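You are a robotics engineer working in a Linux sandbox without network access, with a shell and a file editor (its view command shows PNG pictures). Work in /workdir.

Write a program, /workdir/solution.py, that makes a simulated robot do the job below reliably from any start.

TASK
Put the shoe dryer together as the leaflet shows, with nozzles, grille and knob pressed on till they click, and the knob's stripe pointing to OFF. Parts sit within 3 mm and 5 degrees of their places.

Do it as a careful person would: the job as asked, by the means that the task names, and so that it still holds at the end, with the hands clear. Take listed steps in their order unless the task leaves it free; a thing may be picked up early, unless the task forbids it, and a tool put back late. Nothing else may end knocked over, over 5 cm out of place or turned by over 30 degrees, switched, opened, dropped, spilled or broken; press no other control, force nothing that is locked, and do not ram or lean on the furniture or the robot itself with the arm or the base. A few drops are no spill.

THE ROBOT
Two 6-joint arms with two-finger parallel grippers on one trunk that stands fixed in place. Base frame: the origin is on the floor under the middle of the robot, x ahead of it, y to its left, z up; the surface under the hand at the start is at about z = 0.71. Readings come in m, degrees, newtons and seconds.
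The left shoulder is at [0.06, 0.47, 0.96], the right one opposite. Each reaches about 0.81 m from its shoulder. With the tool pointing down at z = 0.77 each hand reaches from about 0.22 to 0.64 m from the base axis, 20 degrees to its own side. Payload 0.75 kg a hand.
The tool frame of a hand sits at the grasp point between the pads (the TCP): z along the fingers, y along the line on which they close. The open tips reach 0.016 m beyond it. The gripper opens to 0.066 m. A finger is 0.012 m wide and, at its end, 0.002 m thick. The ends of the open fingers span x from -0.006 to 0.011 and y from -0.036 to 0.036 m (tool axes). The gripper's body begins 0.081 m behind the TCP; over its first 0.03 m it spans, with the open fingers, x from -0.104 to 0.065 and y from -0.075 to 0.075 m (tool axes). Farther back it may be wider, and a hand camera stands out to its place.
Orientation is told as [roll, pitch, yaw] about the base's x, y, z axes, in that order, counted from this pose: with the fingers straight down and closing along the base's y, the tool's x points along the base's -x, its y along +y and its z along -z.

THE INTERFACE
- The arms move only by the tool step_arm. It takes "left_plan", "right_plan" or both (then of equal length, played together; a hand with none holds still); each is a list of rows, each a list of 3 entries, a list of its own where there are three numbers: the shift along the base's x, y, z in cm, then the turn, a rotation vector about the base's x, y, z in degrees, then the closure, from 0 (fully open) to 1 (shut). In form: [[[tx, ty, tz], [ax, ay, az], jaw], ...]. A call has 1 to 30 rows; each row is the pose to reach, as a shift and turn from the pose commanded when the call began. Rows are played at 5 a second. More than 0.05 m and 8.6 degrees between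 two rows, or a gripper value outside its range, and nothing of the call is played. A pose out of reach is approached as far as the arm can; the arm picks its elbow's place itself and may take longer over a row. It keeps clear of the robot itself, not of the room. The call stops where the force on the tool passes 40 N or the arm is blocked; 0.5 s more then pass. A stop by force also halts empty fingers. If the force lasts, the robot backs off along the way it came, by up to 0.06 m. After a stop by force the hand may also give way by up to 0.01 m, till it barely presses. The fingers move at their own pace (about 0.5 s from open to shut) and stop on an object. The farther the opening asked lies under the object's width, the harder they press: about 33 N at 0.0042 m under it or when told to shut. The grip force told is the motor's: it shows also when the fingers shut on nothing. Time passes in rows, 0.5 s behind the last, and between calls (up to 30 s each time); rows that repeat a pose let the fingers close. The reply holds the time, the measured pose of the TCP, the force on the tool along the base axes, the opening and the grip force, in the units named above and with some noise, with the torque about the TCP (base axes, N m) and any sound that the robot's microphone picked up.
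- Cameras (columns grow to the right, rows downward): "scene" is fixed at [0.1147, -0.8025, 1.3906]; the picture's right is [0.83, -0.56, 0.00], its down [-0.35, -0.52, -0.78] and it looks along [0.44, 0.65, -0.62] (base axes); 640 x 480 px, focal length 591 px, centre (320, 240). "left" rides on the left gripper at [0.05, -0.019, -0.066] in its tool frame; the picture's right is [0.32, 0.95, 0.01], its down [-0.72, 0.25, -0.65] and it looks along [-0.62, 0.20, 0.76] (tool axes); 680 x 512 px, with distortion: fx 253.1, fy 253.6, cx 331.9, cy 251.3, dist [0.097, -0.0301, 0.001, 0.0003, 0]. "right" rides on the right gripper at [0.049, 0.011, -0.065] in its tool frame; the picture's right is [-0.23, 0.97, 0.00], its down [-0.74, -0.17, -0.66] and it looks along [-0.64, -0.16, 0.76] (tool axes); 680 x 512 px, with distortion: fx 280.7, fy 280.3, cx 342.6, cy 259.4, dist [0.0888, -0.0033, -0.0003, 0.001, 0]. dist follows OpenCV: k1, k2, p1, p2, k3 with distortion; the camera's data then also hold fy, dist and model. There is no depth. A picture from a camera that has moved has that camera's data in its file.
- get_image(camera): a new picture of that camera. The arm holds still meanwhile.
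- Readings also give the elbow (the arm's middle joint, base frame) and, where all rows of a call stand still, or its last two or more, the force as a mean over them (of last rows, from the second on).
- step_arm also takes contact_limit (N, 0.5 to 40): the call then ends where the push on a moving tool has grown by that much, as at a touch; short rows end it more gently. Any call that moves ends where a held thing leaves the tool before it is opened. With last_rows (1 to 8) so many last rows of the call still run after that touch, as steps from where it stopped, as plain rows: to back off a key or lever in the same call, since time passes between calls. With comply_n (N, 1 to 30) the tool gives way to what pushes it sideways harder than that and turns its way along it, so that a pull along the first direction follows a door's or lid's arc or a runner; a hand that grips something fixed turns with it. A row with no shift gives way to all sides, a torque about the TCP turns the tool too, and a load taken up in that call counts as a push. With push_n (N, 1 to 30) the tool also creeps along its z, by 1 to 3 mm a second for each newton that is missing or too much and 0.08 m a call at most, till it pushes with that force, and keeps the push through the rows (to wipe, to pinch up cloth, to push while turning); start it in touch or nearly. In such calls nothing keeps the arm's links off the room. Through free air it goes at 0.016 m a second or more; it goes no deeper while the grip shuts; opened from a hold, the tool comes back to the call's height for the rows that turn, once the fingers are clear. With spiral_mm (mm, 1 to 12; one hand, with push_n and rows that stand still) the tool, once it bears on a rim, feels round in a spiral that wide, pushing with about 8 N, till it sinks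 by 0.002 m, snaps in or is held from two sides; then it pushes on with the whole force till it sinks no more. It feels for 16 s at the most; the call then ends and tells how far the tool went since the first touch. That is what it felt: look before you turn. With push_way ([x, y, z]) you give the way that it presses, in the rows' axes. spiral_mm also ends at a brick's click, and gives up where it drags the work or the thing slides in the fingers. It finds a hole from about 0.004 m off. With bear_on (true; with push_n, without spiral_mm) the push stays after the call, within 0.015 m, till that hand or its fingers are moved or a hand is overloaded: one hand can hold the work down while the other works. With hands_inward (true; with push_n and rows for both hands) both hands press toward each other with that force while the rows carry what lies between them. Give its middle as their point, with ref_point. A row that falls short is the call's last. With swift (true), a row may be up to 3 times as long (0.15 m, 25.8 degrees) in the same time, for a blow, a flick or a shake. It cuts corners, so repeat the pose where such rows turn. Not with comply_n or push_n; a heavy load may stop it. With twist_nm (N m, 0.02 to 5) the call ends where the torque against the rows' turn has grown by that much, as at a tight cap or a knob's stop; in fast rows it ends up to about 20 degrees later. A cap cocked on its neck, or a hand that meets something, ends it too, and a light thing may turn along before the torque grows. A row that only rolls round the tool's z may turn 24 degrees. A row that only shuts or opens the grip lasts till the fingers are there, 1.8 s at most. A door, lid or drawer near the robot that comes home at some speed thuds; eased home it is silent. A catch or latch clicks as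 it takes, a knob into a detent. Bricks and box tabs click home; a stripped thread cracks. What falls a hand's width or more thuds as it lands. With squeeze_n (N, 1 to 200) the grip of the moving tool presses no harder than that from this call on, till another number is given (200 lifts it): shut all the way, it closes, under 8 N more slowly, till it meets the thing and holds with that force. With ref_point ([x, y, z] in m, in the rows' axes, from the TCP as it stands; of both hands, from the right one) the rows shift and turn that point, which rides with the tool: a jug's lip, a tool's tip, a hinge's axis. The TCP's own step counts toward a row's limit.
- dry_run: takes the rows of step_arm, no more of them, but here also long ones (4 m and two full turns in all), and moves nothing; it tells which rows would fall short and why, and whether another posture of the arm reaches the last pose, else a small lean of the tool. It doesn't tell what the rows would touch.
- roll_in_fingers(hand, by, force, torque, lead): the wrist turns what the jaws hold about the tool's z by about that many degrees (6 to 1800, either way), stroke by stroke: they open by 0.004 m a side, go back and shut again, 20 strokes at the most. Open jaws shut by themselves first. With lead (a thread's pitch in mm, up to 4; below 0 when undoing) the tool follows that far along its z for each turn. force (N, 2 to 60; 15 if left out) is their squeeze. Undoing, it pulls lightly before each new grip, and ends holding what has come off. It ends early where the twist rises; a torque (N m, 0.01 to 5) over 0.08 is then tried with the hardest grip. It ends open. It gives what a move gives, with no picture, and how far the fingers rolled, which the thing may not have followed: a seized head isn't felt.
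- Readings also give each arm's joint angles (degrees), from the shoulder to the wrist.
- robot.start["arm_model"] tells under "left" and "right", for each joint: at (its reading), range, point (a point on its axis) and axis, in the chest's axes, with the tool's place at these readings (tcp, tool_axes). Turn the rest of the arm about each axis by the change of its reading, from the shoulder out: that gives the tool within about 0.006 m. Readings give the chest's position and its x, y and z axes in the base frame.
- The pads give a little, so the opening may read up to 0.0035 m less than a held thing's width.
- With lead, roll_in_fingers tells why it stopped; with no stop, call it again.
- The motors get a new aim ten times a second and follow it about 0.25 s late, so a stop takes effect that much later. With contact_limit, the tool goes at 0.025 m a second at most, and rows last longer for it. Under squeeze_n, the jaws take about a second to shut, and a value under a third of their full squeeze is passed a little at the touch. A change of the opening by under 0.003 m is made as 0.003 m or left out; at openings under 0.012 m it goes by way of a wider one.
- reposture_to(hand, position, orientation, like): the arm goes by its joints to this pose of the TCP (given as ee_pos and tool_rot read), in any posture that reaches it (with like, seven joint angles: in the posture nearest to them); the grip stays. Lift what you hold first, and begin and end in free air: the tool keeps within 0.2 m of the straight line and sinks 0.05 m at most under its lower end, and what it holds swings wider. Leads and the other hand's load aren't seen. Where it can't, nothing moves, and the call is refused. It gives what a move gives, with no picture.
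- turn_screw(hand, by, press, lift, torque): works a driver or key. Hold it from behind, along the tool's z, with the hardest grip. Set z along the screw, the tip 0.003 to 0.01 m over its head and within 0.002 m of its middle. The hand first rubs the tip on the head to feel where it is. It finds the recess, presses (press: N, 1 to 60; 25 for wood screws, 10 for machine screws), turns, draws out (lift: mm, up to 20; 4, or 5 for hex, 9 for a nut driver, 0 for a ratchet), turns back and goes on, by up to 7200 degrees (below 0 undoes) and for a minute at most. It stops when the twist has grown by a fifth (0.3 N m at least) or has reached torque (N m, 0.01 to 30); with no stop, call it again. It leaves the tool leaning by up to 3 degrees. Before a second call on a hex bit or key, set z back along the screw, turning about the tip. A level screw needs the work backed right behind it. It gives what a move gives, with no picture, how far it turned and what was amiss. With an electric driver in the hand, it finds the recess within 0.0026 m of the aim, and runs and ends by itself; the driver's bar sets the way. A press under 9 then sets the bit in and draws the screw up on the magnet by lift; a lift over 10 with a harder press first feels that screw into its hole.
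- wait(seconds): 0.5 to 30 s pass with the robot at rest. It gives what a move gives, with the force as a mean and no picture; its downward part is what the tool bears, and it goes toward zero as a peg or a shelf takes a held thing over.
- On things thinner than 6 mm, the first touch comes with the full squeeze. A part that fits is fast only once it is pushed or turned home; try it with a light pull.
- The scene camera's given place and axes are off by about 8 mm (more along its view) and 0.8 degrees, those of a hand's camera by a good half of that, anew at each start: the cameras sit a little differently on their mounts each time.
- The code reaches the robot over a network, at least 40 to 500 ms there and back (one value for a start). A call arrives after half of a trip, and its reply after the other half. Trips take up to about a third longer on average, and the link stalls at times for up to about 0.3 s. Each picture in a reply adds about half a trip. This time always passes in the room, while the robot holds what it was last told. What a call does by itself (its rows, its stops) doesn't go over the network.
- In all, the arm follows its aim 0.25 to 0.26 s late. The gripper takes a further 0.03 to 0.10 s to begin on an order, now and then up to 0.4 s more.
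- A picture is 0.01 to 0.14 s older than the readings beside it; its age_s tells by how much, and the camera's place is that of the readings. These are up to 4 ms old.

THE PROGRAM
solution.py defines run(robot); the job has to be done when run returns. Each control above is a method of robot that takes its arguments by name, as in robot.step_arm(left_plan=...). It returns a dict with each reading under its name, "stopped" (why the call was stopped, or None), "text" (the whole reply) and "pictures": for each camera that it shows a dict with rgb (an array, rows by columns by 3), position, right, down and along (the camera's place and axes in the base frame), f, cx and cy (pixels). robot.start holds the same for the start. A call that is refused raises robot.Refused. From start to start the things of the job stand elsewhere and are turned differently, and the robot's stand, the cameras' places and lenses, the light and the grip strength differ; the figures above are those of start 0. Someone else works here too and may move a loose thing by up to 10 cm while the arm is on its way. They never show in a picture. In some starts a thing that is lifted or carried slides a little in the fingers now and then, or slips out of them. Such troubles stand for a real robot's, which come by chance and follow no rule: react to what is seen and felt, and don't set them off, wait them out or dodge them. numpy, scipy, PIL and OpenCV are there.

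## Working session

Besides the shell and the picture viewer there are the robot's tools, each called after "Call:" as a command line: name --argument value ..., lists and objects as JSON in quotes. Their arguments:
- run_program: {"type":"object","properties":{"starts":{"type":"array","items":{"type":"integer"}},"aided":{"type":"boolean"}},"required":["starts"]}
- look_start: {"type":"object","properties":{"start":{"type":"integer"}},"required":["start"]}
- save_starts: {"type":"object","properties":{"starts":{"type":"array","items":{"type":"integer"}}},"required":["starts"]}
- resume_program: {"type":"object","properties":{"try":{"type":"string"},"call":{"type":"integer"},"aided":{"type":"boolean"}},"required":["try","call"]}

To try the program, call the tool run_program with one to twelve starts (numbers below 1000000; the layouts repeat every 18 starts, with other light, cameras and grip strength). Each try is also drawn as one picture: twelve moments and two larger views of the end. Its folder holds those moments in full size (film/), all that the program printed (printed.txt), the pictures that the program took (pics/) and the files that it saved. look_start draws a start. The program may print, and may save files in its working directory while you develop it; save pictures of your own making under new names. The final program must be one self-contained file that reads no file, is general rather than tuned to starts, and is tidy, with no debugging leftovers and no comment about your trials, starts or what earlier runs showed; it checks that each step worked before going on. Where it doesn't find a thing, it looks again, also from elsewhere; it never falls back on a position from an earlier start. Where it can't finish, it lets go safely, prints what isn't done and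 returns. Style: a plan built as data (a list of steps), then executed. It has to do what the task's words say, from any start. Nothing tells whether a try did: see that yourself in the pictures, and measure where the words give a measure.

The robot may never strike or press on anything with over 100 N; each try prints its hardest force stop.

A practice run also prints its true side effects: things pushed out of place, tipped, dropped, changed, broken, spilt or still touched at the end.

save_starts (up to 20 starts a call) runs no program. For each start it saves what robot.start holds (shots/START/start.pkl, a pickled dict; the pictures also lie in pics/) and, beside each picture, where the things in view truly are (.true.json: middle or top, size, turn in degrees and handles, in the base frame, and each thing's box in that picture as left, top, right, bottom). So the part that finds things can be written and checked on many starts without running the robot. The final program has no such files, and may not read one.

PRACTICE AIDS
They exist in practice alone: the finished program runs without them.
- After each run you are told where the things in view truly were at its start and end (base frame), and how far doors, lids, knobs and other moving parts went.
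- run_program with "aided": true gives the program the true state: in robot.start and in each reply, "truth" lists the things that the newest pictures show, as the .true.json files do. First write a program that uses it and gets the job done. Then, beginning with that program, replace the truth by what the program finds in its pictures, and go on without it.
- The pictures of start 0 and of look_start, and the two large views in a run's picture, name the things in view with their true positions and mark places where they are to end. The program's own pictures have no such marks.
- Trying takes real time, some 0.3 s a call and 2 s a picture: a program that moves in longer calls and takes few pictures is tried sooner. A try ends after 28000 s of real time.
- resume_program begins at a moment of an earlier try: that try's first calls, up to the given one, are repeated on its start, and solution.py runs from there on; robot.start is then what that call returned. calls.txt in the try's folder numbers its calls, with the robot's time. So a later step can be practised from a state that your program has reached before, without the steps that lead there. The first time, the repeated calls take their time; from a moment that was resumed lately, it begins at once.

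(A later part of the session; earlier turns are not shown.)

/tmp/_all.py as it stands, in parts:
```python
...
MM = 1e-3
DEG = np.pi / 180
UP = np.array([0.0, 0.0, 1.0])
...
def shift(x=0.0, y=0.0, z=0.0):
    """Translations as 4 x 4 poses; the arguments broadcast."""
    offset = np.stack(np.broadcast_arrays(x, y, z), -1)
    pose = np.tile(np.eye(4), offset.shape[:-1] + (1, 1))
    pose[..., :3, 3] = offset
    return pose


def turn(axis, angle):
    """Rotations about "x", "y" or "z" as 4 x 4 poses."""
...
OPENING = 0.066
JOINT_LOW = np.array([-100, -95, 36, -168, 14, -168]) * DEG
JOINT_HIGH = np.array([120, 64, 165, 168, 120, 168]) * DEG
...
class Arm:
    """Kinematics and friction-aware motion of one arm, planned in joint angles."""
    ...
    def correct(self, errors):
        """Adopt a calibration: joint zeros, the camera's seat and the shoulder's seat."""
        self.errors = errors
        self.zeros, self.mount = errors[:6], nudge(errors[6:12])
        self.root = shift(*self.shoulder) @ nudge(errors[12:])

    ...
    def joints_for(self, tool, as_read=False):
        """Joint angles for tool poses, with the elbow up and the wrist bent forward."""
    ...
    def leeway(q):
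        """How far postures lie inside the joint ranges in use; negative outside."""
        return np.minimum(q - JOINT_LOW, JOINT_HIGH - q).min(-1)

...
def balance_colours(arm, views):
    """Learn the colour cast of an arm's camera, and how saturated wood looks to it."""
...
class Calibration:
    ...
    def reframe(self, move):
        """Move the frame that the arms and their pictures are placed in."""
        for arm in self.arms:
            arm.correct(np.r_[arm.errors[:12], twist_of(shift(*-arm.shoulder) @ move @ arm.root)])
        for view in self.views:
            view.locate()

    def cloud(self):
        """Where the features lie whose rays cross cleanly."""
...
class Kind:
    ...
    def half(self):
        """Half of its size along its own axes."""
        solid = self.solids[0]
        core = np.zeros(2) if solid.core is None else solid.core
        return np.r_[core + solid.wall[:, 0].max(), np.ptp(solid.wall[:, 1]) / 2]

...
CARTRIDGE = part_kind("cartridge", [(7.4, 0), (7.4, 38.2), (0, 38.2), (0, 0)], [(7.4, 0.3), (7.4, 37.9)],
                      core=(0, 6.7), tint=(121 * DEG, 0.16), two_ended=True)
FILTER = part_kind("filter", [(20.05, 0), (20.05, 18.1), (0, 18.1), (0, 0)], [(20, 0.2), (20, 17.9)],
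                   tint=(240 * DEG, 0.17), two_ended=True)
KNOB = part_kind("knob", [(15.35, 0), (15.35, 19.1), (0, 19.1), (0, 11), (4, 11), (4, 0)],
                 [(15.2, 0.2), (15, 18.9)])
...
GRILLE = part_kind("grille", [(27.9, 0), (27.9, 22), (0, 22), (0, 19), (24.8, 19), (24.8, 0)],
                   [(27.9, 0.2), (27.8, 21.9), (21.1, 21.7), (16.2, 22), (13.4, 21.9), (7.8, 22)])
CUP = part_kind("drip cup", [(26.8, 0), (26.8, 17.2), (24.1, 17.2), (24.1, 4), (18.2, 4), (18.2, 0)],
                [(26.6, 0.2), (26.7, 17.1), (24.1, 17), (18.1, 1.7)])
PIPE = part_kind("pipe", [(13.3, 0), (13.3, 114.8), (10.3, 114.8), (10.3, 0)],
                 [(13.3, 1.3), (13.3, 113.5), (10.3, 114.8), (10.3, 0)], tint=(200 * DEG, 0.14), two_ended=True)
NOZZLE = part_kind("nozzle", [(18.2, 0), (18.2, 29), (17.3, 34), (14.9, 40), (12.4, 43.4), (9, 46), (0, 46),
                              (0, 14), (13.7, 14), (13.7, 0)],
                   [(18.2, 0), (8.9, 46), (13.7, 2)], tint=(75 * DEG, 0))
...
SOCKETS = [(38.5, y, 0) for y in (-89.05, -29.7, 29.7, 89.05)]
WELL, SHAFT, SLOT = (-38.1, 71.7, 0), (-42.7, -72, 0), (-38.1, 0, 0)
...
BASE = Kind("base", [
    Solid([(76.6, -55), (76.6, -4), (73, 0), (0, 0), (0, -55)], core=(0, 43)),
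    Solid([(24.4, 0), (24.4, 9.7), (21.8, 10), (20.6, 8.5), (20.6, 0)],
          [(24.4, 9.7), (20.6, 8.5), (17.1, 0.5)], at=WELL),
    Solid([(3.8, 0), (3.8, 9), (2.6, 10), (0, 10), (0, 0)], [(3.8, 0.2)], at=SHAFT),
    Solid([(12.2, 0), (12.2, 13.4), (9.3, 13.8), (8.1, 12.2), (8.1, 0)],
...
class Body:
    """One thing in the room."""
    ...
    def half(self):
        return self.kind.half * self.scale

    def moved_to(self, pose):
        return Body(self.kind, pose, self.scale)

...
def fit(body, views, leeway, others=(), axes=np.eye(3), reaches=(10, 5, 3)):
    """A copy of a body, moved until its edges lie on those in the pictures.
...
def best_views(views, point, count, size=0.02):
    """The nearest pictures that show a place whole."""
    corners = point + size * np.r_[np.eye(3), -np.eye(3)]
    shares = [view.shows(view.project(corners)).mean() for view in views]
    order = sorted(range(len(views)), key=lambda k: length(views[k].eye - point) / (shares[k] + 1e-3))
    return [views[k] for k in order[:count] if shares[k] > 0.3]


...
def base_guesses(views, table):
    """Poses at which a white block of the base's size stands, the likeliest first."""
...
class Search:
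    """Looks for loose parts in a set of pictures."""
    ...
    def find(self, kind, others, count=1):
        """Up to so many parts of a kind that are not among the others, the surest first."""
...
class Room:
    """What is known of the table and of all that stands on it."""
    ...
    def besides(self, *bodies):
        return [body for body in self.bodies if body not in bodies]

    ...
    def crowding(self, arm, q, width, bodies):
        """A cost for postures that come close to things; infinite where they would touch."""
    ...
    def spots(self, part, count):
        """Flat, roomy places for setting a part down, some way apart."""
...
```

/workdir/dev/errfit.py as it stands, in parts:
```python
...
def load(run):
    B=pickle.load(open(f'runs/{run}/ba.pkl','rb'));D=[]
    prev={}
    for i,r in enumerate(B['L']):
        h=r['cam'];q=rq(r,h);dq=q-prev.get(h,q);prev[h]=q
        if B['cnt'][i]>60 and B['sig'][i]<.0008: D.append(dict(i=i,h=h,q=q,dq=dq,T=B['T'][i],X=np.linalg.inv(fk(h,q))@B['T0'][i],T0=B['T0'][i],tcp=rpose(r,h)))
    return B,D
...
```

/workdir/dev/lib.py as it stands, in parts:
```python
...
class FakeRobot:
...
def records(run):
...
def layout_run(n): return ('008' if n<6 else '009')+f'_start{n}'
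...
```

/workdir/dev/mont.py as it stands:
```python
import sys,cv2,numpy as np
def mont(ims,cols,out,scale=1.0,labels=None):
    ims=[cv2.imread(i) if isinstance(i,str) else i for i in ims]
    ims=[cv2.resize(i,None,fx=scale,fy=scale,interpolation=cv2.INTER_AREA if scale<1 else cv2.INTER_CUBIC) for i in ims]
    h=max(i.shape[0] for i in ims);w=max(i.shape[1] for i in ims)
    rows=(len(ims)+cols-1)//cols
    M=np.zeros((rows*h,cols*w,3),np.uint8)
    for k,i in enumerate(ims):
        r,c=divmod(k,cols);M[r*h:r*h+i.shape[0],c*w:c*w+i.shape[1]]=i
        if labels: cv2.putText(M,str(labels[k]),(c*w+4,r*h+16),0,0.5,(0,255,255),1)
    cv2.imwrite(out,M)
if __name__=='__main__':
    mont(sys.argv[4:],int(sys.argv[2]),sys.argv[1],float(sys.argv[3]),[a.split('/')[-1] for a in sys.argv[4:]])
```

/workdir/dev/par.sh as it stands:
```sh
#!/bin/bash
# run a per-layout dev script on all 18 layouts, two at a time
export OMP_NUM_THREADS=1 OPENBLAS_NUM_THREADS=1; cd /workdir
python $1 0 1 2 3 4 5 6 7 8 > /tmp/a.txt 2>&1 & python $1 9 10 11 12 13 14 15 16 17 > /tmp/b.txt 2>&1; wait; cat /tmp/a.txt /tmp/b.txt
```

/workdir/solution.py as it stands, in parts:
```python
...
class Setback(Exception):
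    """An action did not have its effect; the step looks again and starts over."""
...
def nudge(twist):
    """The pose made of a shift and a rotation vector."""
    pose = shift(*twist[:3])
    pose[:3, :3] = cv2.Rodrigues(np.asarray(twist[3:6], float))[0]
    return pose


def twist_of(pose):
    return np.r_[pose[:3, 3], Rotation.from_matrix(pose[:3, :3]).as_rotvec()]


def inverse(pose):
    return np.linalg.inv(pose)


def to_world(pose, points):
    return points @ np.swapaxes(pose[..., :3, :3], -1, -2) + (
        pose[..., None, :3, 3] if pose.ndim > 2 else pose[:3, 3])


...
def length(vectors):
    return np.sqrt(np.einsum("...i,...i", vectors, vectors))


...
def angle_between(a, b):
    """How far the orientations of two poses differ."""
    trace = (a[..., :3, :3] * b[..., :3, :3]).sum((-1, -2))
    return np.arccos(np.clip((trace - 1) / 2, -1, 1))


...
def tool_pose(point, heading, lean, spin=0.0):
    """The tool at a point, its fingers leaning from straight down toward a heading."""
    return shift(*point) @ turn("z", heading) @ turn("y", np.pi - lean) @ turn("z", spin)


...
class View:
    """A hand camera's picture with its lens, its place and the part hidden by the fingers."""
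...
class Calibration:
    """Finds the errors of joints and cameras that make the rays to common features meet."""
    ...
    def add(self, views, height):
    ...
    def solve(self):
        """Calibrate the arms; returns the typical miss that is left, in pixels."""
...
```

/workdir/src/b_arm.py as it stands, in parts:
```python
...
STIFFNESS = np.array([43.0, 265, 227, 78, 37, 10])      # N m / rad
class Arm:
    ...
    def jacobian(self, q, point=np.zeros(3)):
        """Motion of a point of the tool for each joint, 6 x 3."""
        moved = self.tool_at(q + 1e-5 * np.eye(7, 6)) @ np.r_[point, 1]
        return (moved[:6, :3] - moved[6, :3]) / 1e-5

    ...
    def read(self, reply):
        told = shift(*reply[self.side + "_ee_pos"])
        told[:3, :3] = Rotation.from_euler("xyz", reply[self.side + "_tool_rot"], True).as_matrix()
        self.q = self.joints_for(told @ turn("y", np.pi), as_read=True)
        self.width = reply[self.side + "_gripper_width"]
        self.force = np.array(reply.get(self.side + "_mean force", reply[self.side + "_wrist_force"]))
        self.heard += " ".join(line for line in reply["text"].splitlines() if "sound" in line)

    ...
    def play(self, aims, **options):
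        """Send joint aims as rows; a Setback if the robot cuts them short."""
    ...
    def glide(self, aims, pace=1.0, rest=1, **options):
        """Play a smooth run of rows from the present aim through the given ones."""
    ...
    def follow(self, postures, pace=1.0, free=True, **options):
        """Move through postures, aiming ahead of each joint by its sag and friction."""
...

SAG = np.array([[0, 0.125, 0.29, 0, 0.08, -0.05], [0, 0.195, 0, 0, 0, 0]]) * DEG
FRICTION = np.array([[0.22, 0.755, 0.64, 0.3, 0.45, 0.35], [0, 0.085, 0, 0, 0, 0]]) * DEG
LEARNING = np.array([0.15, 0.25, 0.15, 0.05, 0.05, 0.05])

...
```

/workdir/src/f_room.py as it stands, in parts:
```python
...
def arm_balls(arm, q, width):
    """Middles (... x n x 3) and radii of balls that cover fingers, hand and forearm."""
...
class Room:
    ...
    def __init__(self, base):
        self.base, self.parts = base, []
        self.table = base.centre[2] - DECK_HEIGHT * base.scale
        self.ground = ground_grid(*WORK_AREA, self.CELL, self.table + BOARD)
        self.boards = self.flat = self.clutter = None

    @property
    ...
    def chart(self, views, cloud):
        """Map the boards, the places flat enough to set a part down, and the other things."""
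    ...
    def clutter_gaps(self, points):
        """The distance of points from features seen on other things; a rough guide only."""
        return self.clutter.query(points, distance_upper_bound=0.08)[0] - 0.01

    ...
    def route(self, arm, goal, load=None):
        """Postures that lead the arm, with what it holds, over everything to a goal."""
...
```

```bash
cd /workdir && cat > src/g_plan.py <<'E'
# ---------------------------------------------------------------- choosing grips

@dataclass(eq=False)
class Grip:
    """How an arm takes a part, and what that costs."""
    cost: float
    arm: Arm = None
    hold: np.ndarray = None     # the tool's pose in the part's frame
    goal: np.ndarray = None     # where the part is to go


def symmetries(kind):
    """The turns that leave a part's outer shape as it is."""
    spins = turn("z", np.arange(0, 360, 10 if kind.is_round else 180) * DEG)
    return np.concatenate([spins, turn("x", np.pi) @ spins]) if kind.two_ended else spins


def holds(part):
    """Tool poses for gripping a part by its sides, apart from its symmetries, and their costs."""
    heights, reach, steepest = GRIPPING[part.kind]
    leans = np.arange(-steepest, steepest + 1, 5) * DEG
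    sides = (0,) if part.kind.is_round else (np.pi / 2, 0)
    poses = [turn("z", side) @ shift(z=height * MM) @ turn("y", np.pi - leans) @ shift(-2.5 * MM, 0, -reach * MM)
             for side in sides for height in heights]
    return np.concatenate(poses), np.concatenate([0.4 * k + 0.5 * leans ** 2 for k in range(len(poses))])


# Where on its axis a part is gripped (mm), how near the fingertips (mm), and how aslant at most (degrees).
GRIPPING = {CARTRIDGE: ((8, 3), 11, 100), FILTER: ((5.5,), 13.5, 50), KNOB: ((2,), 11, 50), GRILLE: ((2,), 11, 50),
            CUP: ((2.5,), 12, 50), PIPE: ((38, 15), 10, 100), NOZZLE: ((-3,), 10, 110)}


def grip_width(part, hold):
    return 2 * (part.half[0] if part.kind.is_round else np.abs(hold[..., :3, 1]) @ part.half)


def opening_for(part, hold):
    return np.minimum(OPENING, grip_width(part, hold) + 16 * MM)


def posture_cost(arm, q):
    """Postures near the ends of the joints' ranges are clumsy."""
    margins = np.minimum(q - JOINT_LOW, JOINT_HIGH - q) / (np.array([10, 10, 22, 30, 22, 20]) * DEG)
    return np.where(arm.leeway(q) > 0, 2 * (np.clip(1 - margins, 0, 1) ** 2).sum(-1)
                    + 0.05 * q[..., 3] ** 2 + 0.02 * q[..., 5] ** 2, np.inf)


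def reach_costs(room, arm, part, tools, opening):
    """The cost of having the open tool at poses round a part, and of coming there from above and behind."""
    stations = arm.joints_for(np.stack([tools, shift(z=0.045) @ tools, tools @ shift(z=-0.045)]))
    costs = posture_cost(arm, stations)
    costs = costs[0] + 0.2 * costs[1:].sum(0)
    openings = np.broadcast_to(np.round(opening, 4), costs.shape)
    for width in np.unique(openings):
        for q, weight in zip(stations, (1, 0.3, 0.3)):
            able = np.isfinite(costs) & (openings == width)
            if able.any():
                costs[able] += weight * room.crowding(arm, q[able], width, room.besides(part))
    return costs + 0.5 * np.arccos(np.clip(-tools[..., 2, 2], -1, 1)) ** 2


class Planner:
    """Weighs the ways of getting one part to a place, in one go or by way of the table."""

    def __init__(self, room, arms, part):
        self.room, self.arms, self.part = room, arms, part
        plain, self.hold_costs = holds(part)
        self.holds = symmetries(part.kind)[:, None] @ plain
        self.tables = {}

    def costs_at(self, arm, pose, slack):
        key = arm.side, pose.tobytes(), slack
        if key not in self.tables:
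            opening = np.minimum(OPENING, grip_width(self.part, self.holds) + slack)
            self.tables[key] = reach_costs(self.room, arm, self.part, pose @ self.holds, opening)
        return self.tables[key]

    def carry(self, source, goal, slack=16 * MM):
        """The best grip for taking the part from one pose to another."""
        grips = []
        for arm in self.arms:
            take, put = self.costs_at(arm, source, 16 * MM), self.costs_at(arm, goal, slack)
            total = take + (put if self.part.kind is KNOB else put.min(0)) + self.hold_costs
            best = np.unravel_index(total.argmin(), total.shape)
            grips.append(Grip(total[best], arm, self.holds[best], goal))
        return min(grips, key=lambda grip: grip.cost)

    def rests(self):
        """Poses in which the part can be set down for another grip."""
        kind = self.part.kind
        yaws = range(0, 360, 90) if kind is KNOB else [0] if kind.is_round else range(0, 180, 30)
        return [shift(*spot + UP * self.part.half[2]) @ turn("z", yaw * DEG)
                for spot in self.room.spots(self.part, 8) for yaw in yaws]

    def first_leg(self, goal):
        """The grip that begins the cheapest way to a seat."""
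        best = self.carry(self.part.pose, goal, 8 * MM)
        if best.cost > RELAY_COST:
            for rest in self.rests():
                leg = self.carry(self.part.pose, rest)
                if leg.cost + RELAY_COST < best.cost:
                    leg.cost += RELAY_COST + self.carry(rest, goal, 8 * MM).cost
                    best = min(best, leg, key=lambda grip: grip.cost)
        return best


RELAY_COST = 2.0


@dataclass(eq=False)
class Seat:
    """A part's place on the base."""
    kind: Kind
    at: tuple           # on the deck, mm
    height: float       # of the part's underside over the deck, mm
    entry: float        # how far above that the part meets its seat, mm
    clicks: bool = False
    part: Body = None

    def pose(self, base):
        middle = np.array(self.at) * MM + UP * (self.height * MM + self.kind.half[2])
        return base.pose @ shift(*middle * base.scale)


E
cat >> dev/lib.py <<'E'
def trace(*a): pass
KN={k.name:k for k in(CARTRIDGE,FILTER,KNOB,GRILLE,CUP,PIPE,NOZZLE,BASE)}
def load_room(n):
    run=layout_run(n);R=records(run);arms=[Arm(FakeRobot(R[0][2]),h) for h in('left','right')]
    E,Bs,boards,flat,clutter,cl=pickle.load(open(f'/workdir/runs/{run}/room.pkl','rb'))
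    for a,e in zip(arms,E): a.correct(e)
    Bs=[Body(KN[k],p,s) for k,p,s in Bs];room=Room(Bs[0]);room.parts=Bs[1:];room.boards,room.flat,room.clutter=boards,flat,clutter
    return arms,room
E
cat > dev/t_plan.py <<'E'
from lib import *
for n in map(int,sys.argv[1:]):
    arms,room=load_room(n);t0=time.time();out=[]
    steps=[[Seat(CARTRIDGE,SLOT,0,14)],[Seat(FILTER,WELL,0,10)],[Seat(KNOB,SHAFT,0,10)],[Seat(GRILLE,WELL,0,18)],[Seat(CUP,a,0,29) for a in SOCKETS],[Seat(PIPE,a,0,29) for a in SOCKETS],[Seat(NOZZLE,a,100.8,14) for a in SOCKETS]]
    for seats in steps:
        out.append(seats[0].kind.name[:4].upper())
        for it in range(12):
            free=[s for s in seats if not s.part]
            if not free: break
            parts=[p for p in room.parts if p.kind is seats[0].kind and not p.seated]
            legs=[[pl.first_leg(s.pose(room.base)) for s in free] for pl in(Planner(room,arms,p) for p in parts)]
            C=np.minimum([[g.cost for g in row] for row in legs],99)
            perm=min(itertools.permutations(range(len(parts))),key=lambda p:C[p,range(len(free))].sum())
            j=int(np.argmax(C[perm,range(len(free))]));g=legs[perm[j]][j];p=parts[perm[j]]
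            direct=np.allclose(g.goal,free[j].pose(room.base))
            lean=np.arccos(-g.hold[2,2] if not p.kind.two_ended else abs(g.hold[2,2]))/DEG
            out.append('%s%s%.0f/%.1f'%(g.arm.side[0],'' if direct else '>',lean,g.cost))
            p.pose=g.goal
            if direct: p.seated=True;free[j].part=p
    print(n,' '.join(out),'%.0fs'%(time.time()-t0))
E
bash dev/par.sh dev/t_plan.py
```

```text
0 CART r5/0.2 FILT l50/inf KNOB r5/0.2 GRIL l30/0.6 DRIP l40/3.4 l>15/2.6 r10/0.5 r25/0.4 r0/0.2 PIPE l>15/2.4 l40/1.0 r25/0.3 r15/0.1 r5/0.0 NOZZ r85/2.6 l60/2.4 r60/1.7 l45/1.2 25s
1 CART r15/0.3 FILT l0/2.2 KNOB r0/0.1 GRIL l0/0.0 DRIP r10/0.7 r20/0.5 l20/0.3 l10/0.1 PIPE r25/0.3 l25/0.3 r15/0.1 l15/0.1 NOZZ r50/1.8 r65/1.8 l>5/2.2 l45/1.0 r15/0.1 36s
2 CART r20/0.2 FILT l50/inf KNOB r5/0.1 GRIL l25/0.4 DRIP l>5/3.2 l35/1.5 r30/1.1 r10/0.6 r20/0.5 PIPE l45/1.7 l35/0.7 r20/0.3 r15/0.1 NOZZ l50/1.9 r50/1.3 r55/1.6 l35/0.9 25s
3 CART l80/inf FILT l5/2.7 KNOB r0/0.0 GRIL l5/0.1 DRIP l30/1.1 l20/0.4 r15/0.2 r5/0.1 PIPE l30/0.6 l20/0.2 r20/0.2 r10/0.0 NOZZ l80/2.6 r50/1.3 r55/1.5 l20/0.4 30s
4 CART r15/0.3 FILT l50/inf KNOB r15/1.0 GRIL l35/0.9 DRIP l45/3.3 r35/2.9 l>20/2.9 r30/0.7 r20/0.3 PIPE l>25/2.5 l45/1.3 r35/0.6 r25/0.4 r20/0.2 NOZZ l60/6.4 l80/4.5 r75/2.2 r45/1.6 29s
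5 CART r5/0.2 FILT l50/inf KNOB r0/0.4 GRIL l20/0.3 DRIP l>0/2.5 l30/1.2 r10/0.5 r25/0.4 r10/0.3 PIPE l45/1.2 l35/0.6 r15/0.1 r5/0.0 NOZZ r45/1.7 l50/1.5 l35/0.8 r10/0.2 24s
6 CART l80/inf FILT l>10/4.3 r0/2.2 KNOB r10/0.1 GRIL r25/0.4 DRIP l>20/2.5 l>35/5.5 r5/0.1 r15/0.1 r10/0.1 r0/0.0 PIPE r45/1.8 l45/1.7 r5/0.0 r0/0.0 NOZZ r90/2.9 r55/2.5 l55/1.8 r25/1.1 30s
7 CART r0/0.1 FILT l5/4.5 KNOB r0/0.8 GRIL l15/0.3 DRIP l35/2.4 l20/1.0 r10/0.3 r5/0.2 PIPE l35/0.8 l25/0.3 r15/0.1 r5/0.0 NOZZ r65/2.5 r45/1.4 l45/1.2 l25/0.4 40s
8 CART r15/0.3 FILT l50/inf KNOB r0/0.3 GRIL l30/0.8 DRIP l45/3.9 l>15/3.7 r30/1.6 r20/0.6 r15/0.5 PIPE l>15/2.3 l45/1.3 r35/0.6 r25/0.3 r20/0.2 NOZZ l>10/2.3 l45/1.5 r50/1.2 r40/0.9 r20/0.2 30s
9 CART r35/1.0 FILT l0/2.3 KNOB r15/1.0 GRIL l5/0.0 DRIP r35/1.8 r25/0.8 l0/0.5 l10/0.2 PIPE r35/0.8 r25/0.4 l15/0.1 l5/0.0 NOZZ l65/1.9 r55/1.4 r30/0.6 l5/0.1 40s
10 CART r5/0.1 FILT l>15/4.3 r0/2.1 KNOB r25/1.3 GRIL l20/0.3 DRIP l>0/2.0 l30/0.6 r0/0.0 r5/0.0 r5/0.0 PIPE l40/1.1 l30/0.5 r0/0.0 r0/0.0 NOZZ l100/5.4 l80/4.5 r65/2.2 r70/1.8 41s
11 CART r5/0.9 FILT l>5/4.2 r0/2.1 KNOB r15/0.4 GRIL r15/0.1 DRIP l>5/2.2 l35/1.6 r10/0.1 r5/0.1 r0/0.0 PIPE r40/0.9 l40/0.9 r0/0.0 r0/0.0 NOZZ r50/1.2 l50/1.1 r45/1.1 r20/0.2 26s
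12 CART r30/0.7 FILT l5/2.8 KNOB l50/inf GRIL l5/0.0 DRIP r35/1.9 r20/1.0 l10/0.3 l0/0.1 PIPE r35/0.7 r25/0.3 l15/0.1 l5/0.0 NOZZ r75/2.0 r50/1.5 l55/1.5 l10/0.1 29s
13 CART r5/0.9 FILT l5/3.5 KNOB r5/0.2 GRIL l10/0.1 DRIP l35/1.4 l20/0.4 r15/0.3 r10/0.3 PIPE l35/0.7 l25/0.3 r20/0.2 r10/0.1 NOZZ l80/2.5 r55/1.5 r60/1.6 l25/0.4 44s
14 CART r10/0.8 FILT l5/2.6 KNOB r10/1.3 GRIL l5/0.1 DRIP l30/0.7 r20/0.5 r10/0.3 l20/0.2 PIPE l30/0.5 r20/0.3 l20/0.2 r15/0.1 NOZZ r90/2.9 l55/1.2 r55/1.5 l20/0.3 30s
15 CART r0/0.1 FILT l>10/8.2 r5/6.0 KNOB r15/0.2 GRIL r25/0.6 DRIP l>20/2.8 r30/2.5 l>20/2.3 r25/0.4 r20/0.3 r5/0.0 PIPE l50/2.3 l>10/2.1 r25/0.4 r20/0.2 r10/0.1 NOZZ l85/2.8 r35/1.6 r55/1.4 r60/1.6 39s
16 CART r5/0.1 FILT l>20/4.4 r0/2.1 KNOB r5/0.1 GRIL r15/0.1 DRIP l>25/2.9 l45/3.9 r5/0.1 r10/0.1 r5/0.1 PIPE l>30/2.5 l45/1.7 r15/0.1 r10/0.0 r5/0.0 NOZZ r85/2.5 l70/2.0 r70/2.0 r25/0.8 31s
17 CART r10/0.2 FILT l0/2.2 KNOB r0/0.1 GRIL l0/0.0 DRIP l25/0.7 r20/0.3 l10/0.2 r10/0.1 PIPE l25/0.3 r20/0.2 l15/0.1 r15/0.1 NOZZ l90/2.8 r75/2.0 r45/1.1 l30/0.7 39s
```

```bash
cd /workdir && python - <<'E'
import re
s=open('src/b_arm.py').read()
s=s.replace('''

SAG = np.array(''','''
    def line_to(self, tool):
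        """Postures along the straight way to a pose of the tool."""
        twist = twist_of(inverse(self.tool) @ tool)
        count = 1 + int(length(twist[:3]) / 0.025)
        postures = self.joints_for(np.array([self.tool @ nudge(twist * (k + 1) / count) for k in range(count)]))
        if self.leeway(postures).min() < -6 * DEG:
            raise Setback(f"the {self.side} arm can't reach that far")
        return postures

    def move(self, tool, pace=0.3, **options):
        self.follow(self.line_to(tool), pace, **options)

    def settle(self, tool, point, tolerance):
        """Move to a pose, and again until a point of the tool is where it should be."""
        for _ in range(6):
            self.move(tool, 0.15)
            miss = to_world(self.tool, point) - to_world(tool, point)
            trace("settle", miss / MM, angle_between(self.tool, tool) / DEG, (self.q - self.joints_for(tool)) / DEG)  # DEV
            if length(miss * [1, 1, 0.7]) < tolerance:
                break

    def give(self, q, point, force):
        """How far the aim has to lie beyond a posture for a point of the tool to exert a force."""
        return self.jacobian(q, point) @ force / STIFFNESS

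    def open_to(self, opening):
        self.jaw = float(np.clip(1 - opening / OPENING, 0, 1))
        self.play(np.array([self.aim] * 2))


SAG = np.array(''')
open('src/b_arm.py','w').write(s)
s=open('src/g_plan.py').read()
s=s.replace('''class Planner:''','''def viewpoints(room, arm, point, distance, count):
    """Postures from which the arm's camera sees a place between its fingers, from different sides."""
    headings, leans, spins = np.mgrid[0:360:20, 5:60:10, 0:360:30].reshape(3, -1) * DEG
    eye, sight = np.array([0.05, 0, -0.066]), np.array([-0.26, 0, 0.97])
    tools = tool_pose(point, headings, leans, spins) @ shift(*-(eye + distance * sight))
    q, sights = arm.joints_for(tools), tools[:, :3, :3] @ sight
    costs = posture_cost(arm, q) + 3 * (1 + sights[:, 2])
    able = np.isfinite(costs)
    middles, radii = arm_balls(arm, q[able], OPENING)
    gaps = (np.minimum(room.gaps(middles, room.bodies), room.clutter_gaps(middles)) - radii).min(-1)
    costs[able] += np.where(gaps > 0.02, 0, np.inf)
    chosen = []
    while len(chosen) < count and np.isfinite(costs.min()):
        chosen.append(costs.argmin())
        costs += 4 * np.exp(-(length(sights - sights[chosen[-1]]) / 0.4) ** 2)
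    return q[chosen]


class Planner:''')
s=s.replace('''    clicks: bool = False
    part''','''    short: float = 0.0  # how far above home the fingers let go, mm
    clicks: bool = False
    part''')
open('src/g_plan.py','w').write(s)
s=open('src/f_room.py').read()
s=s.replace('''        self.boards = self.flat = self.clutter = None
''','''        self.boards = self.flat = np.ones(self.ground.shape[:2], "u1")
        self.clutter = KDTree(np.zeros((0, 3)))
''')
open('src/f_room.py','w').write(s)
E
cat > src/h_job.py <<'E'
# ---------------------------------------------------------------- the job

# Poses of the right tool for the first pictures: x, y, z, then heading, lean and facing in degrees.
SURVEY = [(0.30, -0.12, 0.98, 0, 0, 30), (0.49, -0.08, 0.91, 0, 20, 20), (0.42, -0.13, 0.94, -60, 35, 130),
          (0.36, -0.41, 0.92, -60, 40, 110), (0.43, -0.51, 0.92, -50, 15, 120), (0.36, -0.36, 0.93, 40, 25, 40),
          (0.50, -0.36, 0.96, 180, 10, 10), (0.44, -0.39, 0.93, 40, 35, -110), (0.47, -0.15, 0.94, 110, 40, -60),
          (0.38, -0.13, 0.94, 140, 45, 10), (0.50, -0.40, 0.96, 110, 40, -50), (0.39, -0.38, 0.91, 160, 35, 0),
          (0.33, -0.44, 0.97, 110, 40, -30)]
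ROUGH_TABLE = 0.71
KIT = {PIPE: 4, NOZZLE: 4, FILTER: 1, CARTRIDGE: 1, GRILLE: 1, CUP: 4, KNOB: 1}


class Job:
    """The robot, what it knows of the room, and what it can do."""

    def __init__(self, robot):
        self.robot = robot
        self.arms = [Arm(robot, side) for side in ("left", "right")]
        self.calibration = Calibration(self.arms)
        self.room = None

    def look(self, arm):
        return View(arm, self.robot.get_image(camera=arm.side)["pictures"][arm.side])

    def park(self, arm):
        goal = arm.joints_for(tool_pose([0.33, -0.55 * arm.sign, 1.02], -15 * DEG * arm.sign, 10 * DEG))
        if np.abs(arm.q - goal).max() > 8 * DEG:
            arm.follow(self.room.route(arm, goal) if self.room else [goal])

    def travel(self, arm, goal, load=None):
        """Take an arm to a posture, with the other arm out of the way."""
        self.park(self.arms[arm is self.arms[0]])
        arm.follow(self.room.route(arm, goal, load), 0.6 if load else 0.9)

    def look_round(self, arm, point, distance, count):
        views = []
        for q in viewpoints(self.room, arm, point, distance, count):
            arm.jaw = 0.0
            self.travel(arm, q)
            views.append(self.look(arm))
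        return views

    def sweep(self):
        """Pictures of the whole table, by both arms."""
        views = []
        for arm in self.arms:
            self.park(arm)
        for arm in self.arms:
            for x, y, z, *angles in SURVEY:
                heading, lean, facing = np.array(angles) * DEG * [arm.sign, 1, arm.sign]
                arm.follow([arm.joints_for(tool_pose([x, y * arm.sign, z], heading, lean, heading - facing))])
                views.append(self.look(arm))
            self.park(arm)
        return views

    def survey(self):
        views = self.sweep()
        for arm in self.arms:
            balance_colours(arm, views)
        self.calibration.add(views, ROUGH_TABLE + 0.02)
        self.calibration.solve()
        for guess in base_guesses(views, ROUGH_TABLE):
            base = fit(Body(BASE, guess, 1.0), best_views(views, guess[:3, 3], 10, 0.05), [12, 12, 10, 1, 1, 6, 3],
                       reaches=(14, 9, 5, 3))
            if base.match > 0.5:
                break
        self.room = Room(base)
        close = []
        for arm in self.arms[::-1]:
            close += self.look_round(arm, base.centre, 0.23, 3)
        self.calibration.add(close, ROUGH_TABLE + 0.02)
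        miss = self.calibration.solve()
        views += close
        base = fit(base, best_views(views, base.centre, 16, 0.05), [12, 12, 10, 1, 1, 6, 3], reaches=(8, 5, 3))
        level = shift(*base.centre) @ turn("z", np.arctan2(base.pose[1, 0], base.pose[0, 0]))
        self.calibration.reframe(level @ inverse(base.pose))
        trace("base", miss, base.match, base.centre, base.scale)  # DEV
        self.room = Room(base.moved_to(level))
        search = Search(views, self.room.table, base.scale)
        for kind, count in KIT.items():
            self.room.parts += search.find(kind, self.room.bodies, count)
        self.room.chart(views, self.calibration.cloud())
E
cat > dev/rec.py <<'E'

# ---- dev recorder (not part of the final program)
import pickle as _pickle, traceback as _tb, time as _time
np.set_printoptions(precision=2,suppress=True,linewidth=200,floatmode='fixed')
class _Rec:
    def __init__(s,robot):
        s._r=robot;s.start=robot.start;s.Refused=robot.Refused;s.n=0;s.pics=0;s.last=robot.start
        s._f=open('rec.pkl','wb');s._put('start',{},robot.start)
    def _put(s,name,kw,r):
        if isinstance(r,dict):
            r=dict(r);r['pictures']={c:{k:v for k,v in p.items() if k!='rgb'} for c,p in r.get('pictures',{}).items()}
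        _pickle.dump((name,kw,r),s._f);s._f.flush()
    def __getattr__(s,name):
        def f(**kw):
            s.n+=1
            try: r=getattr(s._r,name)(**kw)
            except s.Refused as e: s._put(name,kw,str(e));trace('REFUSED',name,str(e));raise
            s.last=r;s._put(name,kw,r);return r
        return f
def trace(*a):
    with open('log.txt','a') as f: print(_ROBOT.n,*['%.2f'%x if isinstance(x,float) else x for x in a],file=f)
def keep(tag,*a):
    with open('keep.pkl','ab') as f: _pickle.dump((_ROBOT.n,tag,a),f)
_run=run
def run(robot):
    global _ROBOT
    _ROBOT=_Rec(robot)
    try: _run(_ROBOT)
    except Exception: print(_tb.format_exc()[-900:])
    print('cpu %.0f s, calls %d'%(_time.process_time(),_ROBOT.n))
E
cat > dev/e3.py <<'E'

def extra():
    return [l for l in _ROBOT.last['text'].splitlines() if not l.startswith(('time_s','left_','right_','chest','left joints','right joints'))]
def take(job,part,grip):
    arm,room=grip.arm,job.room
    arm.jaw=0.0;views=[]
    for k,back in enumerate((0.06,0.03)):
        tool=part.pose@grip.hold;hover=shift(z=back/2)@tool@shift(z=-back/2)
        if k: arm.move(hover)
        else: job.travel(arm,arm.joints_for(hover))
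        views.append(job.look(arm))
        seen=fit(part,views,[3,3,1,3,3,4,0],room.bodies)
        trace('seen',(seen.centre-part.centre)/MM,angle_between(seen.pose,part.pose)/DEG,seen.match,seen.shown)
        if seen.match<.3: raise Setback('moved')
        part.pose=seen.pose
    arm.jaw=float(1-opening_for(part,grip.hold)/OPENING)
    arm.settle(part.pose@grip.hold,np.array([0,0,.012]),1.3*MM)
    v=job.look(arm);seen=fit(part,views+[v],[2,2,1,2,2,3,0],room.bodies,reaches=(5,3));part.pose=seen.pose
    before=arm.tool
    arm.open_to(0)
    trace('closed',arm.width/MM,grip_width(part,grip.hold)/MM,twist_of(inverse(before)@arm.tool)[:3]/MM,_ROBOT.last[arm.side+'_grasp_force'],extra())
    held=inverse(arm.tool)@part.pose;held[1,3]=0
    arm.move(shift(z=.04)@arm.tool)
    return held
def in_hand(job,arm,part,held,v):
    part.pose=arm.tool@held
    seen=fit(part,[v],[2,.3,2,1,8,1,0],job.room.bodies,arm.tool[:3,:3])
    new=inverse(arm.tool)@seen.pose
    trace('inhand',new[:3,3]/MM,(new-held)[:3,3]/MM,Rotation.from_matrix(new[:3,:3]@held[:3,:3].T).as_rotvec(True),seen.match,seen.shown,arm.width/MM)
    keep('inhand',part.kind.name,held,new,part.scale,arm.errors)
    part.pose=seen.pose
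    return new
def put(job,part,grip,held,seat):
    arm,room=grip.arm,job.room
    held=in_hand(job,arm,part,held,job.look(arm))
    S=np.eye(4)[None] if part.kind is KNOB else symmetries(part.kind)
    c=reach_costs(room,arm,part,grip.goal@S@inverse(held),arm.width+.008)
    if not np.isfinite(c.min()): c=reach_costs(room,arm,part,grip.goal@S@grip.hold,arm.width+.008)
    s=S[c.argmin()];entry=(seat.entry if seat else 0)*MM
    goal=(seat.pose(room.base) if seat else grip.goal)@s
    job.travel(arm,arm.joints_for(shift(z=entry+.045)@goal@inverse(held)),part)
    arm.move(shift(z=entry+.02)@goal@inverse(held))
    v=job.look(arm);held=in_hand(job,arm,part,held,v)
    if seat:
        b=fit(room.base,[v],[2,2,.3,0,0,1,0],room.bodies,reaches=(6,3));trace('basefit',(b.centre-room.base.centre)/MM,b.match,b.shown)
    foot=to_world(held@inverse(s),-UP*part.half[2])
    arm.settle(shift(z=entry+.004)@goal@inverse(held),foot,1*MM)
    home=shift(z=seat.short*MM if seat else 0)@goal@inverse(held)
    arm.move(home,.1,free=False)
    def rep(tag):
        p=arm.tool@held
        trace(tag,(to_world(arm.tool,foot)-to_world(goal@inverse(held),foot))/MM,Rotation.from_matrix(p[:3,:3]@goal[:3,:3].T).as_rotvec(True),'F',arm.force,'w',arm.width/MM,extra())
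    rep('down')
    q=arm.joints_for(home);a0=arm.aim
    for f in (4,8,12,16,20,25,30) if seat and seat.clicks else (4,8):
        arm.glide([a0+arm.give(q,held[:3,3],-f*UP)],.15,rest=2);rep('press %d'%f)
        if 'click' in _ROBOT.last['text']: break
    arm.glide([a0],.3);rep('relax')
    in_hand(job,arm,part,held,job.look(arm))
    arm.open_to(arm.width+.012);rep('open')
    arm.move(shift(z=.04)@arm.tool@shift(z=-.02));arm.open_to(OPENING)
    part.pose=goal
    views=[job.look(arm)]+job.look_round(arm,part.centre,.16,2)
    seen=fit(part,views,[3,3,5,6,6,10,0],room.bodies)
    trace('RESULT',part.kind.name,(seen.centre-goal[:3,3])/MM,Rotation.from_matrix(seen.pose[:3,:3]@goal[:3,:3].T).as_rotvec(True),seen.match)
    part.pose=seen.pose
def run(robot):
    job=Job(robot);job.survey();room=job.room
    keep('room',[a.errors for a in job.arms],[(b.kind.name,b.pose,b.scale) for b in room.bodies])
    steps=[[Seat(CARTRIDGE,SLOT,0,14)],[Seat(FILTER,WELL,0,10,4)],[Seat(KNOB,SHAFT,0,10,0,True)],[Seat(GRILLE,WELL,0,18,0,True)],[Seat(CUP,a,0,29) for a in SOCKETS],[Seat(PIPE,a,0,29) for a in SOCKETS],[Seat(NOZZLE,a,100.8,14,0,True) for a in SOCKETS]]
    for seats in steps:
        for it in range(8):
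            free=[s for s in seats if not s.part]
            parts=[p for p in room.parts if p.kind is seats[0].kind and not p.seated]
            free=free[:len(parts)]
            if not free: break
            goals=[shift(z=s.short*MM)@s.pose(room.base) for s in free]
            legs=[[pl.first_leg(g) for g in goals] for pl in(Planner(room,job.arms,p) for p in parts)]
            C=np.minimum([[g.cost for g in row] for row in legs],99)
            perm=min(itertools.permutations(range(len(parts)),len(free)),key=lambda p:C[p,range(len(free))].sum())
            j=int(np.argmax(C[perm,range(len(free))]));g=legs[perm[j]][j];p=parts[perm[j]]
            seat=free[j] if np.allclose(g.goal,goals[j]) else None
            trace('====',p.kind.name,g.arm.side,'lean',np.arccos(-g.hold[2,2])/DEG,'cost',g.cost,'seat' if seat else 'relay')
            if not np.isfinite(g.cost): p.seated=True;continue
            try: put(job,p,g,take(job,p,g),seat)
            except Setback as e:
                trace('SETBACK',e,extra());p.seated=True
                g.arm.jaw=0.0;g.arm.follow([g.arm.q-[0,.2,0,0,0,0]]);continue
            if seat: p.seated=True;seat.part=p
E
cat src/*.py dev/e3.py dev/rec.py > solution.py && python -c "import solution"
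```

```text
(no output)
```

Call:
run_program --starts '[17,1,9]' --aided true

```text
start 17: the program ran to its end; ended at 1461 s after 640 calls; force stops 0; side effects: none; picture: runs/010_start17/film.png
truly, at the start (base frame, m): shoe dryer middle [0.466, -0.021, 0.752], turned -83.0 degrees; drip cup middle [0.268, 0.383, 0.723], turned 5.0 degrees; air pipe middle [0.512, 0.306, 0.776], turned 141.0 degrees; drip cup middle [0.44, 0.203, 0.727], turned -83.0 degrees; air pipe middle [0.513, 0.211, 0.776], turned 162.0 degrees; drip cup middle [0.515, -0.267, 0.727], turned 106.0 degrees; air pipe middle [0.628, -0.255, 0.776], turned -80.0 degrees; drip cup middle [0.488, -0.358, 0.727], turned 65.0 degrees; air pipe middle [0.581, -0.379, 0.776], turned 47.0 degrees; air filter middle [0.44, 0.35, 0.728], turned 46.0 degrees; scent cartridge middle [0.384, -0.192, 0.738], turned -157.0 degrees; air nozzle middle [0.336, 0.36, 0.737], turned -149.0 degrees; air nozzle middle [0.366, 0.194, 0.741], turned -83.0 degrees; air nozzle middle [0.351, -0.353, 0.737], turned -37.0 degrees; air nozzle middle [0.504, -0.195, 0.737], turned -133.0 degrees; filter grille middle [0.298, 0.186, 0.729], turned -83.0 degrees
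truly, at the end (base frame, m): shoe dryer middle [0.466, -0.02, 0.752], turned -83.0 degrees; drip cup middle [0.501, 0.015, 0.775], turned 139.0 degrees; air pipe middle [0.494, 0.073, 0.824], turned 120.0 degrees; drip cup middle [0.572, -0.023, 0.72], turned -66.0 degrees; air pipe middle [0.501, 0.014, 0.824], turned -179.0 degrees; drip cup middle [0.47, -0.033, 0.788], turned 101.0 degrees; air pipe middle [0.508, -0.045, 0.824], turned -65.0 degrees; drip cup middle [0.515, -0.105, 0.775], turned 70.0 degrees; air pipe middle [0.515, -0.104, 0.824], turned 81.0 degrees; air filter middle [0.419, 0.047, 0.776], turned -19.0 degrees; scent cartridge middle [0.428, -0.024, 0.792], turned 97.0 degrees; air nozzle middle [0.508, -0.045, 0.892], turned 138.0 degrees; air nozzle middle [0.494, 0.073, 0.892], turned -12.0 degrees; air nozzle middle [0.515, -0.104, 0.892], turned -111.0 degrees; air nozzle middle [0.501, 0.014, 0.892], turned 179.0 degrees; filter grille middle [0.419, 0.047, 0.778], turned -85.0 degrees
cpu 112 s, calls 640

start 1: the program ran to its end; ended at 1334 s after 621 calls; force stops 0; side effects: none; picture: runs/010_start1/film.png
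truly, at the start (base frame, m): shoe dryer middle [0.47, 0.004, 0.746], turned -88.0 degrees; drip cup middle [0.46, 0.356, 0.722], turned -60.0 degrees; air pipe middle [0.534, 0.363, 0.77], turned -117.0 degrees; drip cup middle [0.462, 0.23, 0.722], turned -88.0 degrees; air pipe middle [0.526, 0.208, 0.77], turned 97.0 degrees; drip cup middle [0.491, -0.17, 0.722], turned -173.0 degrees; air pipe middle [0.543, -0.219, 0.77], turned 87.0 degrees; drip cup middle [0.448, -0.243, 0.722], turned 22.0 degrees; air pipe middle [0.58, -0.294, 0.77], turned -121.0 degrees; air filter middle [0.455, 0.415, 0.719], turned 34.0 degrees; scent cartridge middle [0.364, -0.29, 0.732], turned 120.0 degrees; air nozzle middle [0.327, 0.453, 0.723], turned -44.0 degrees; air nozzle middle [0.392, 0.228, 0.736], turned -88.0 degrees; air nozzle middle [0.342, -0.128, 0.723], turned -9.0 degrees; air nozzle middle [0.366, -0.353, 0.731], turned -146.0 degrees; filter grille middle [0.328, 0.225, 0.724], turned -88.0 degrees
truly, at the end (base frame, m): shoe dryer middle [0.47, 0.004, 0.746], turned -88.0 degrees; drip cup middle [0.505, 0.093, 0.769], turned -156.0 degrees; air pipe middle [0.505, 0.093, 0.817], turned -144.0 degrees; drip cup middle [0.507, 0.034, 0.769], turned -157.0 degrees; air pipe middle [0.507, 0.034, 0.817], turned 104.0 degrees; drip cup middle [0.511, -0.082, 0.769], turned -21.0 degrees; air pipe middle [0.509, -0.025, 0.817], turned 74.0 degrees; drip cup middle [0.508, -0.025, 0.769], turned -17.0 degrees; air pipe middle [0.598, 0.079, 0.719], turned -52.0 degrees; air filter middle [0.429, 0.073, 0.769], turned -49.0 degrees; scent cartridge middle [0.433, 0.003, 0.784], turned -88.0 degrees; air nozzle middle [0.505, 0.093, 0.883], turned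 71.0 degrees; air nozzle middle [0.499, -0.136, 0.723], turned 105.0 degrees; air nozzle middle [0.509, -0.025, 0.883], turned -95.0 degrees; air nozzle middle [0.507, 0.034, 0.883], turned -85.0 degrees; filter grille middle [0.43, 0.073, 0.771], turned -99.0 degrees
cpu 100 s, calls 621

start 9: the program ran to its end; ended at 1530 s after 661 calls; force stops 0; side effects: none; picture: runs/010_start9/film.png
truly, at the start (base frame, m): shoe dryer middle [0.47, 0.063, 0.761], turned -84.0 degrees; drip cup middle [0.4, 0.447, 0.735], turned 19.0 degrees; air pipe middle [0.492, 0.4, 0.785], turned -32.0 degrees; drip cup middle [0.446, 0.29, 0.735], turned -84.0 degrees; air pipe middle [0.51, 0.315, 0.785], turned -80.0 degrees; drip cup middle [0.477, -0.15, 0.735], turned 117.0 degrees; air pipe middle [0.565, -0.125, 0.785], turned 30.0 degrees; drip cup middle [0.534, -0.229, 0.735], turned 65.0 degrees; air pipe middle [0.594, -0.212, 0.785], turned 155.0 degrees; air filter middle [0.315, 0.339, 0.736], turned 156.0 degrees; scent cartridge middle [0.387, -0.263, 0.746], turned -102.0 degrees; air nozzle middle [0.262, 0.451, 0.74], turned 129.0 degrees; air nozzle middle [0.377, 0.283, 0.75], turned -84.0 degrees; air nozzle middle [0.387, -0.13, 0.745], turned 103.0 degrees; air nozzle middle [0.44, -0.236, 0.75], turned 57.0 degrees; filter grille middle [0.314, 0.277, 0.738], turned -84.0 degrees
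truly, at the end (base frame, m): shoe dryer middle [0.47, 0.063, 0.761], turned -84.0 degrees; drip cup middle [0.505, 0.097, 0.785], turned 50.0 degrees; air pipe middle [0.5, 0.157, 0.834], turned -59.0 degrees; drip cup middle [0.603, 0.001, 0.746], turned -52.0 degrees; air pipe middle [0.505, 0.097, 0.834], turned -106.0 degrees; drip cup middle [0.61, 0.006, 0.728], turned -171.0 degrees; air pipe middle [0.511, 0.037, 0.834], turned 11.0 degrees; drip cup middle [0.51, 0.038, 0.785], turned 60.0 degrees; air pipe middle [0.517, -0.023, 0.834], turned 169.0 degrees; air filter middle [0.423, 0.132, 0.785], turned 160.0 degrees; scent cartridge middle [0.431, 0.057, 0.798], turned -84.0 degrees; air nozzle middle [0.506, 0.097, 0.902], turned 163.0 degrees; air nozzle middle [0.691, -0.135, 0.738], turned 4.0 degrees; air nozzle middle [0.511, 0.037, 0.902], turned -152.0 degrees; air nozzle middle [0.517, -0.023, 0.902], turned -3.0 degrees; filter grille middle [0.424, 0.132, 0.787], turned -115.0 degrees
cpu 111 s, calls 661
```

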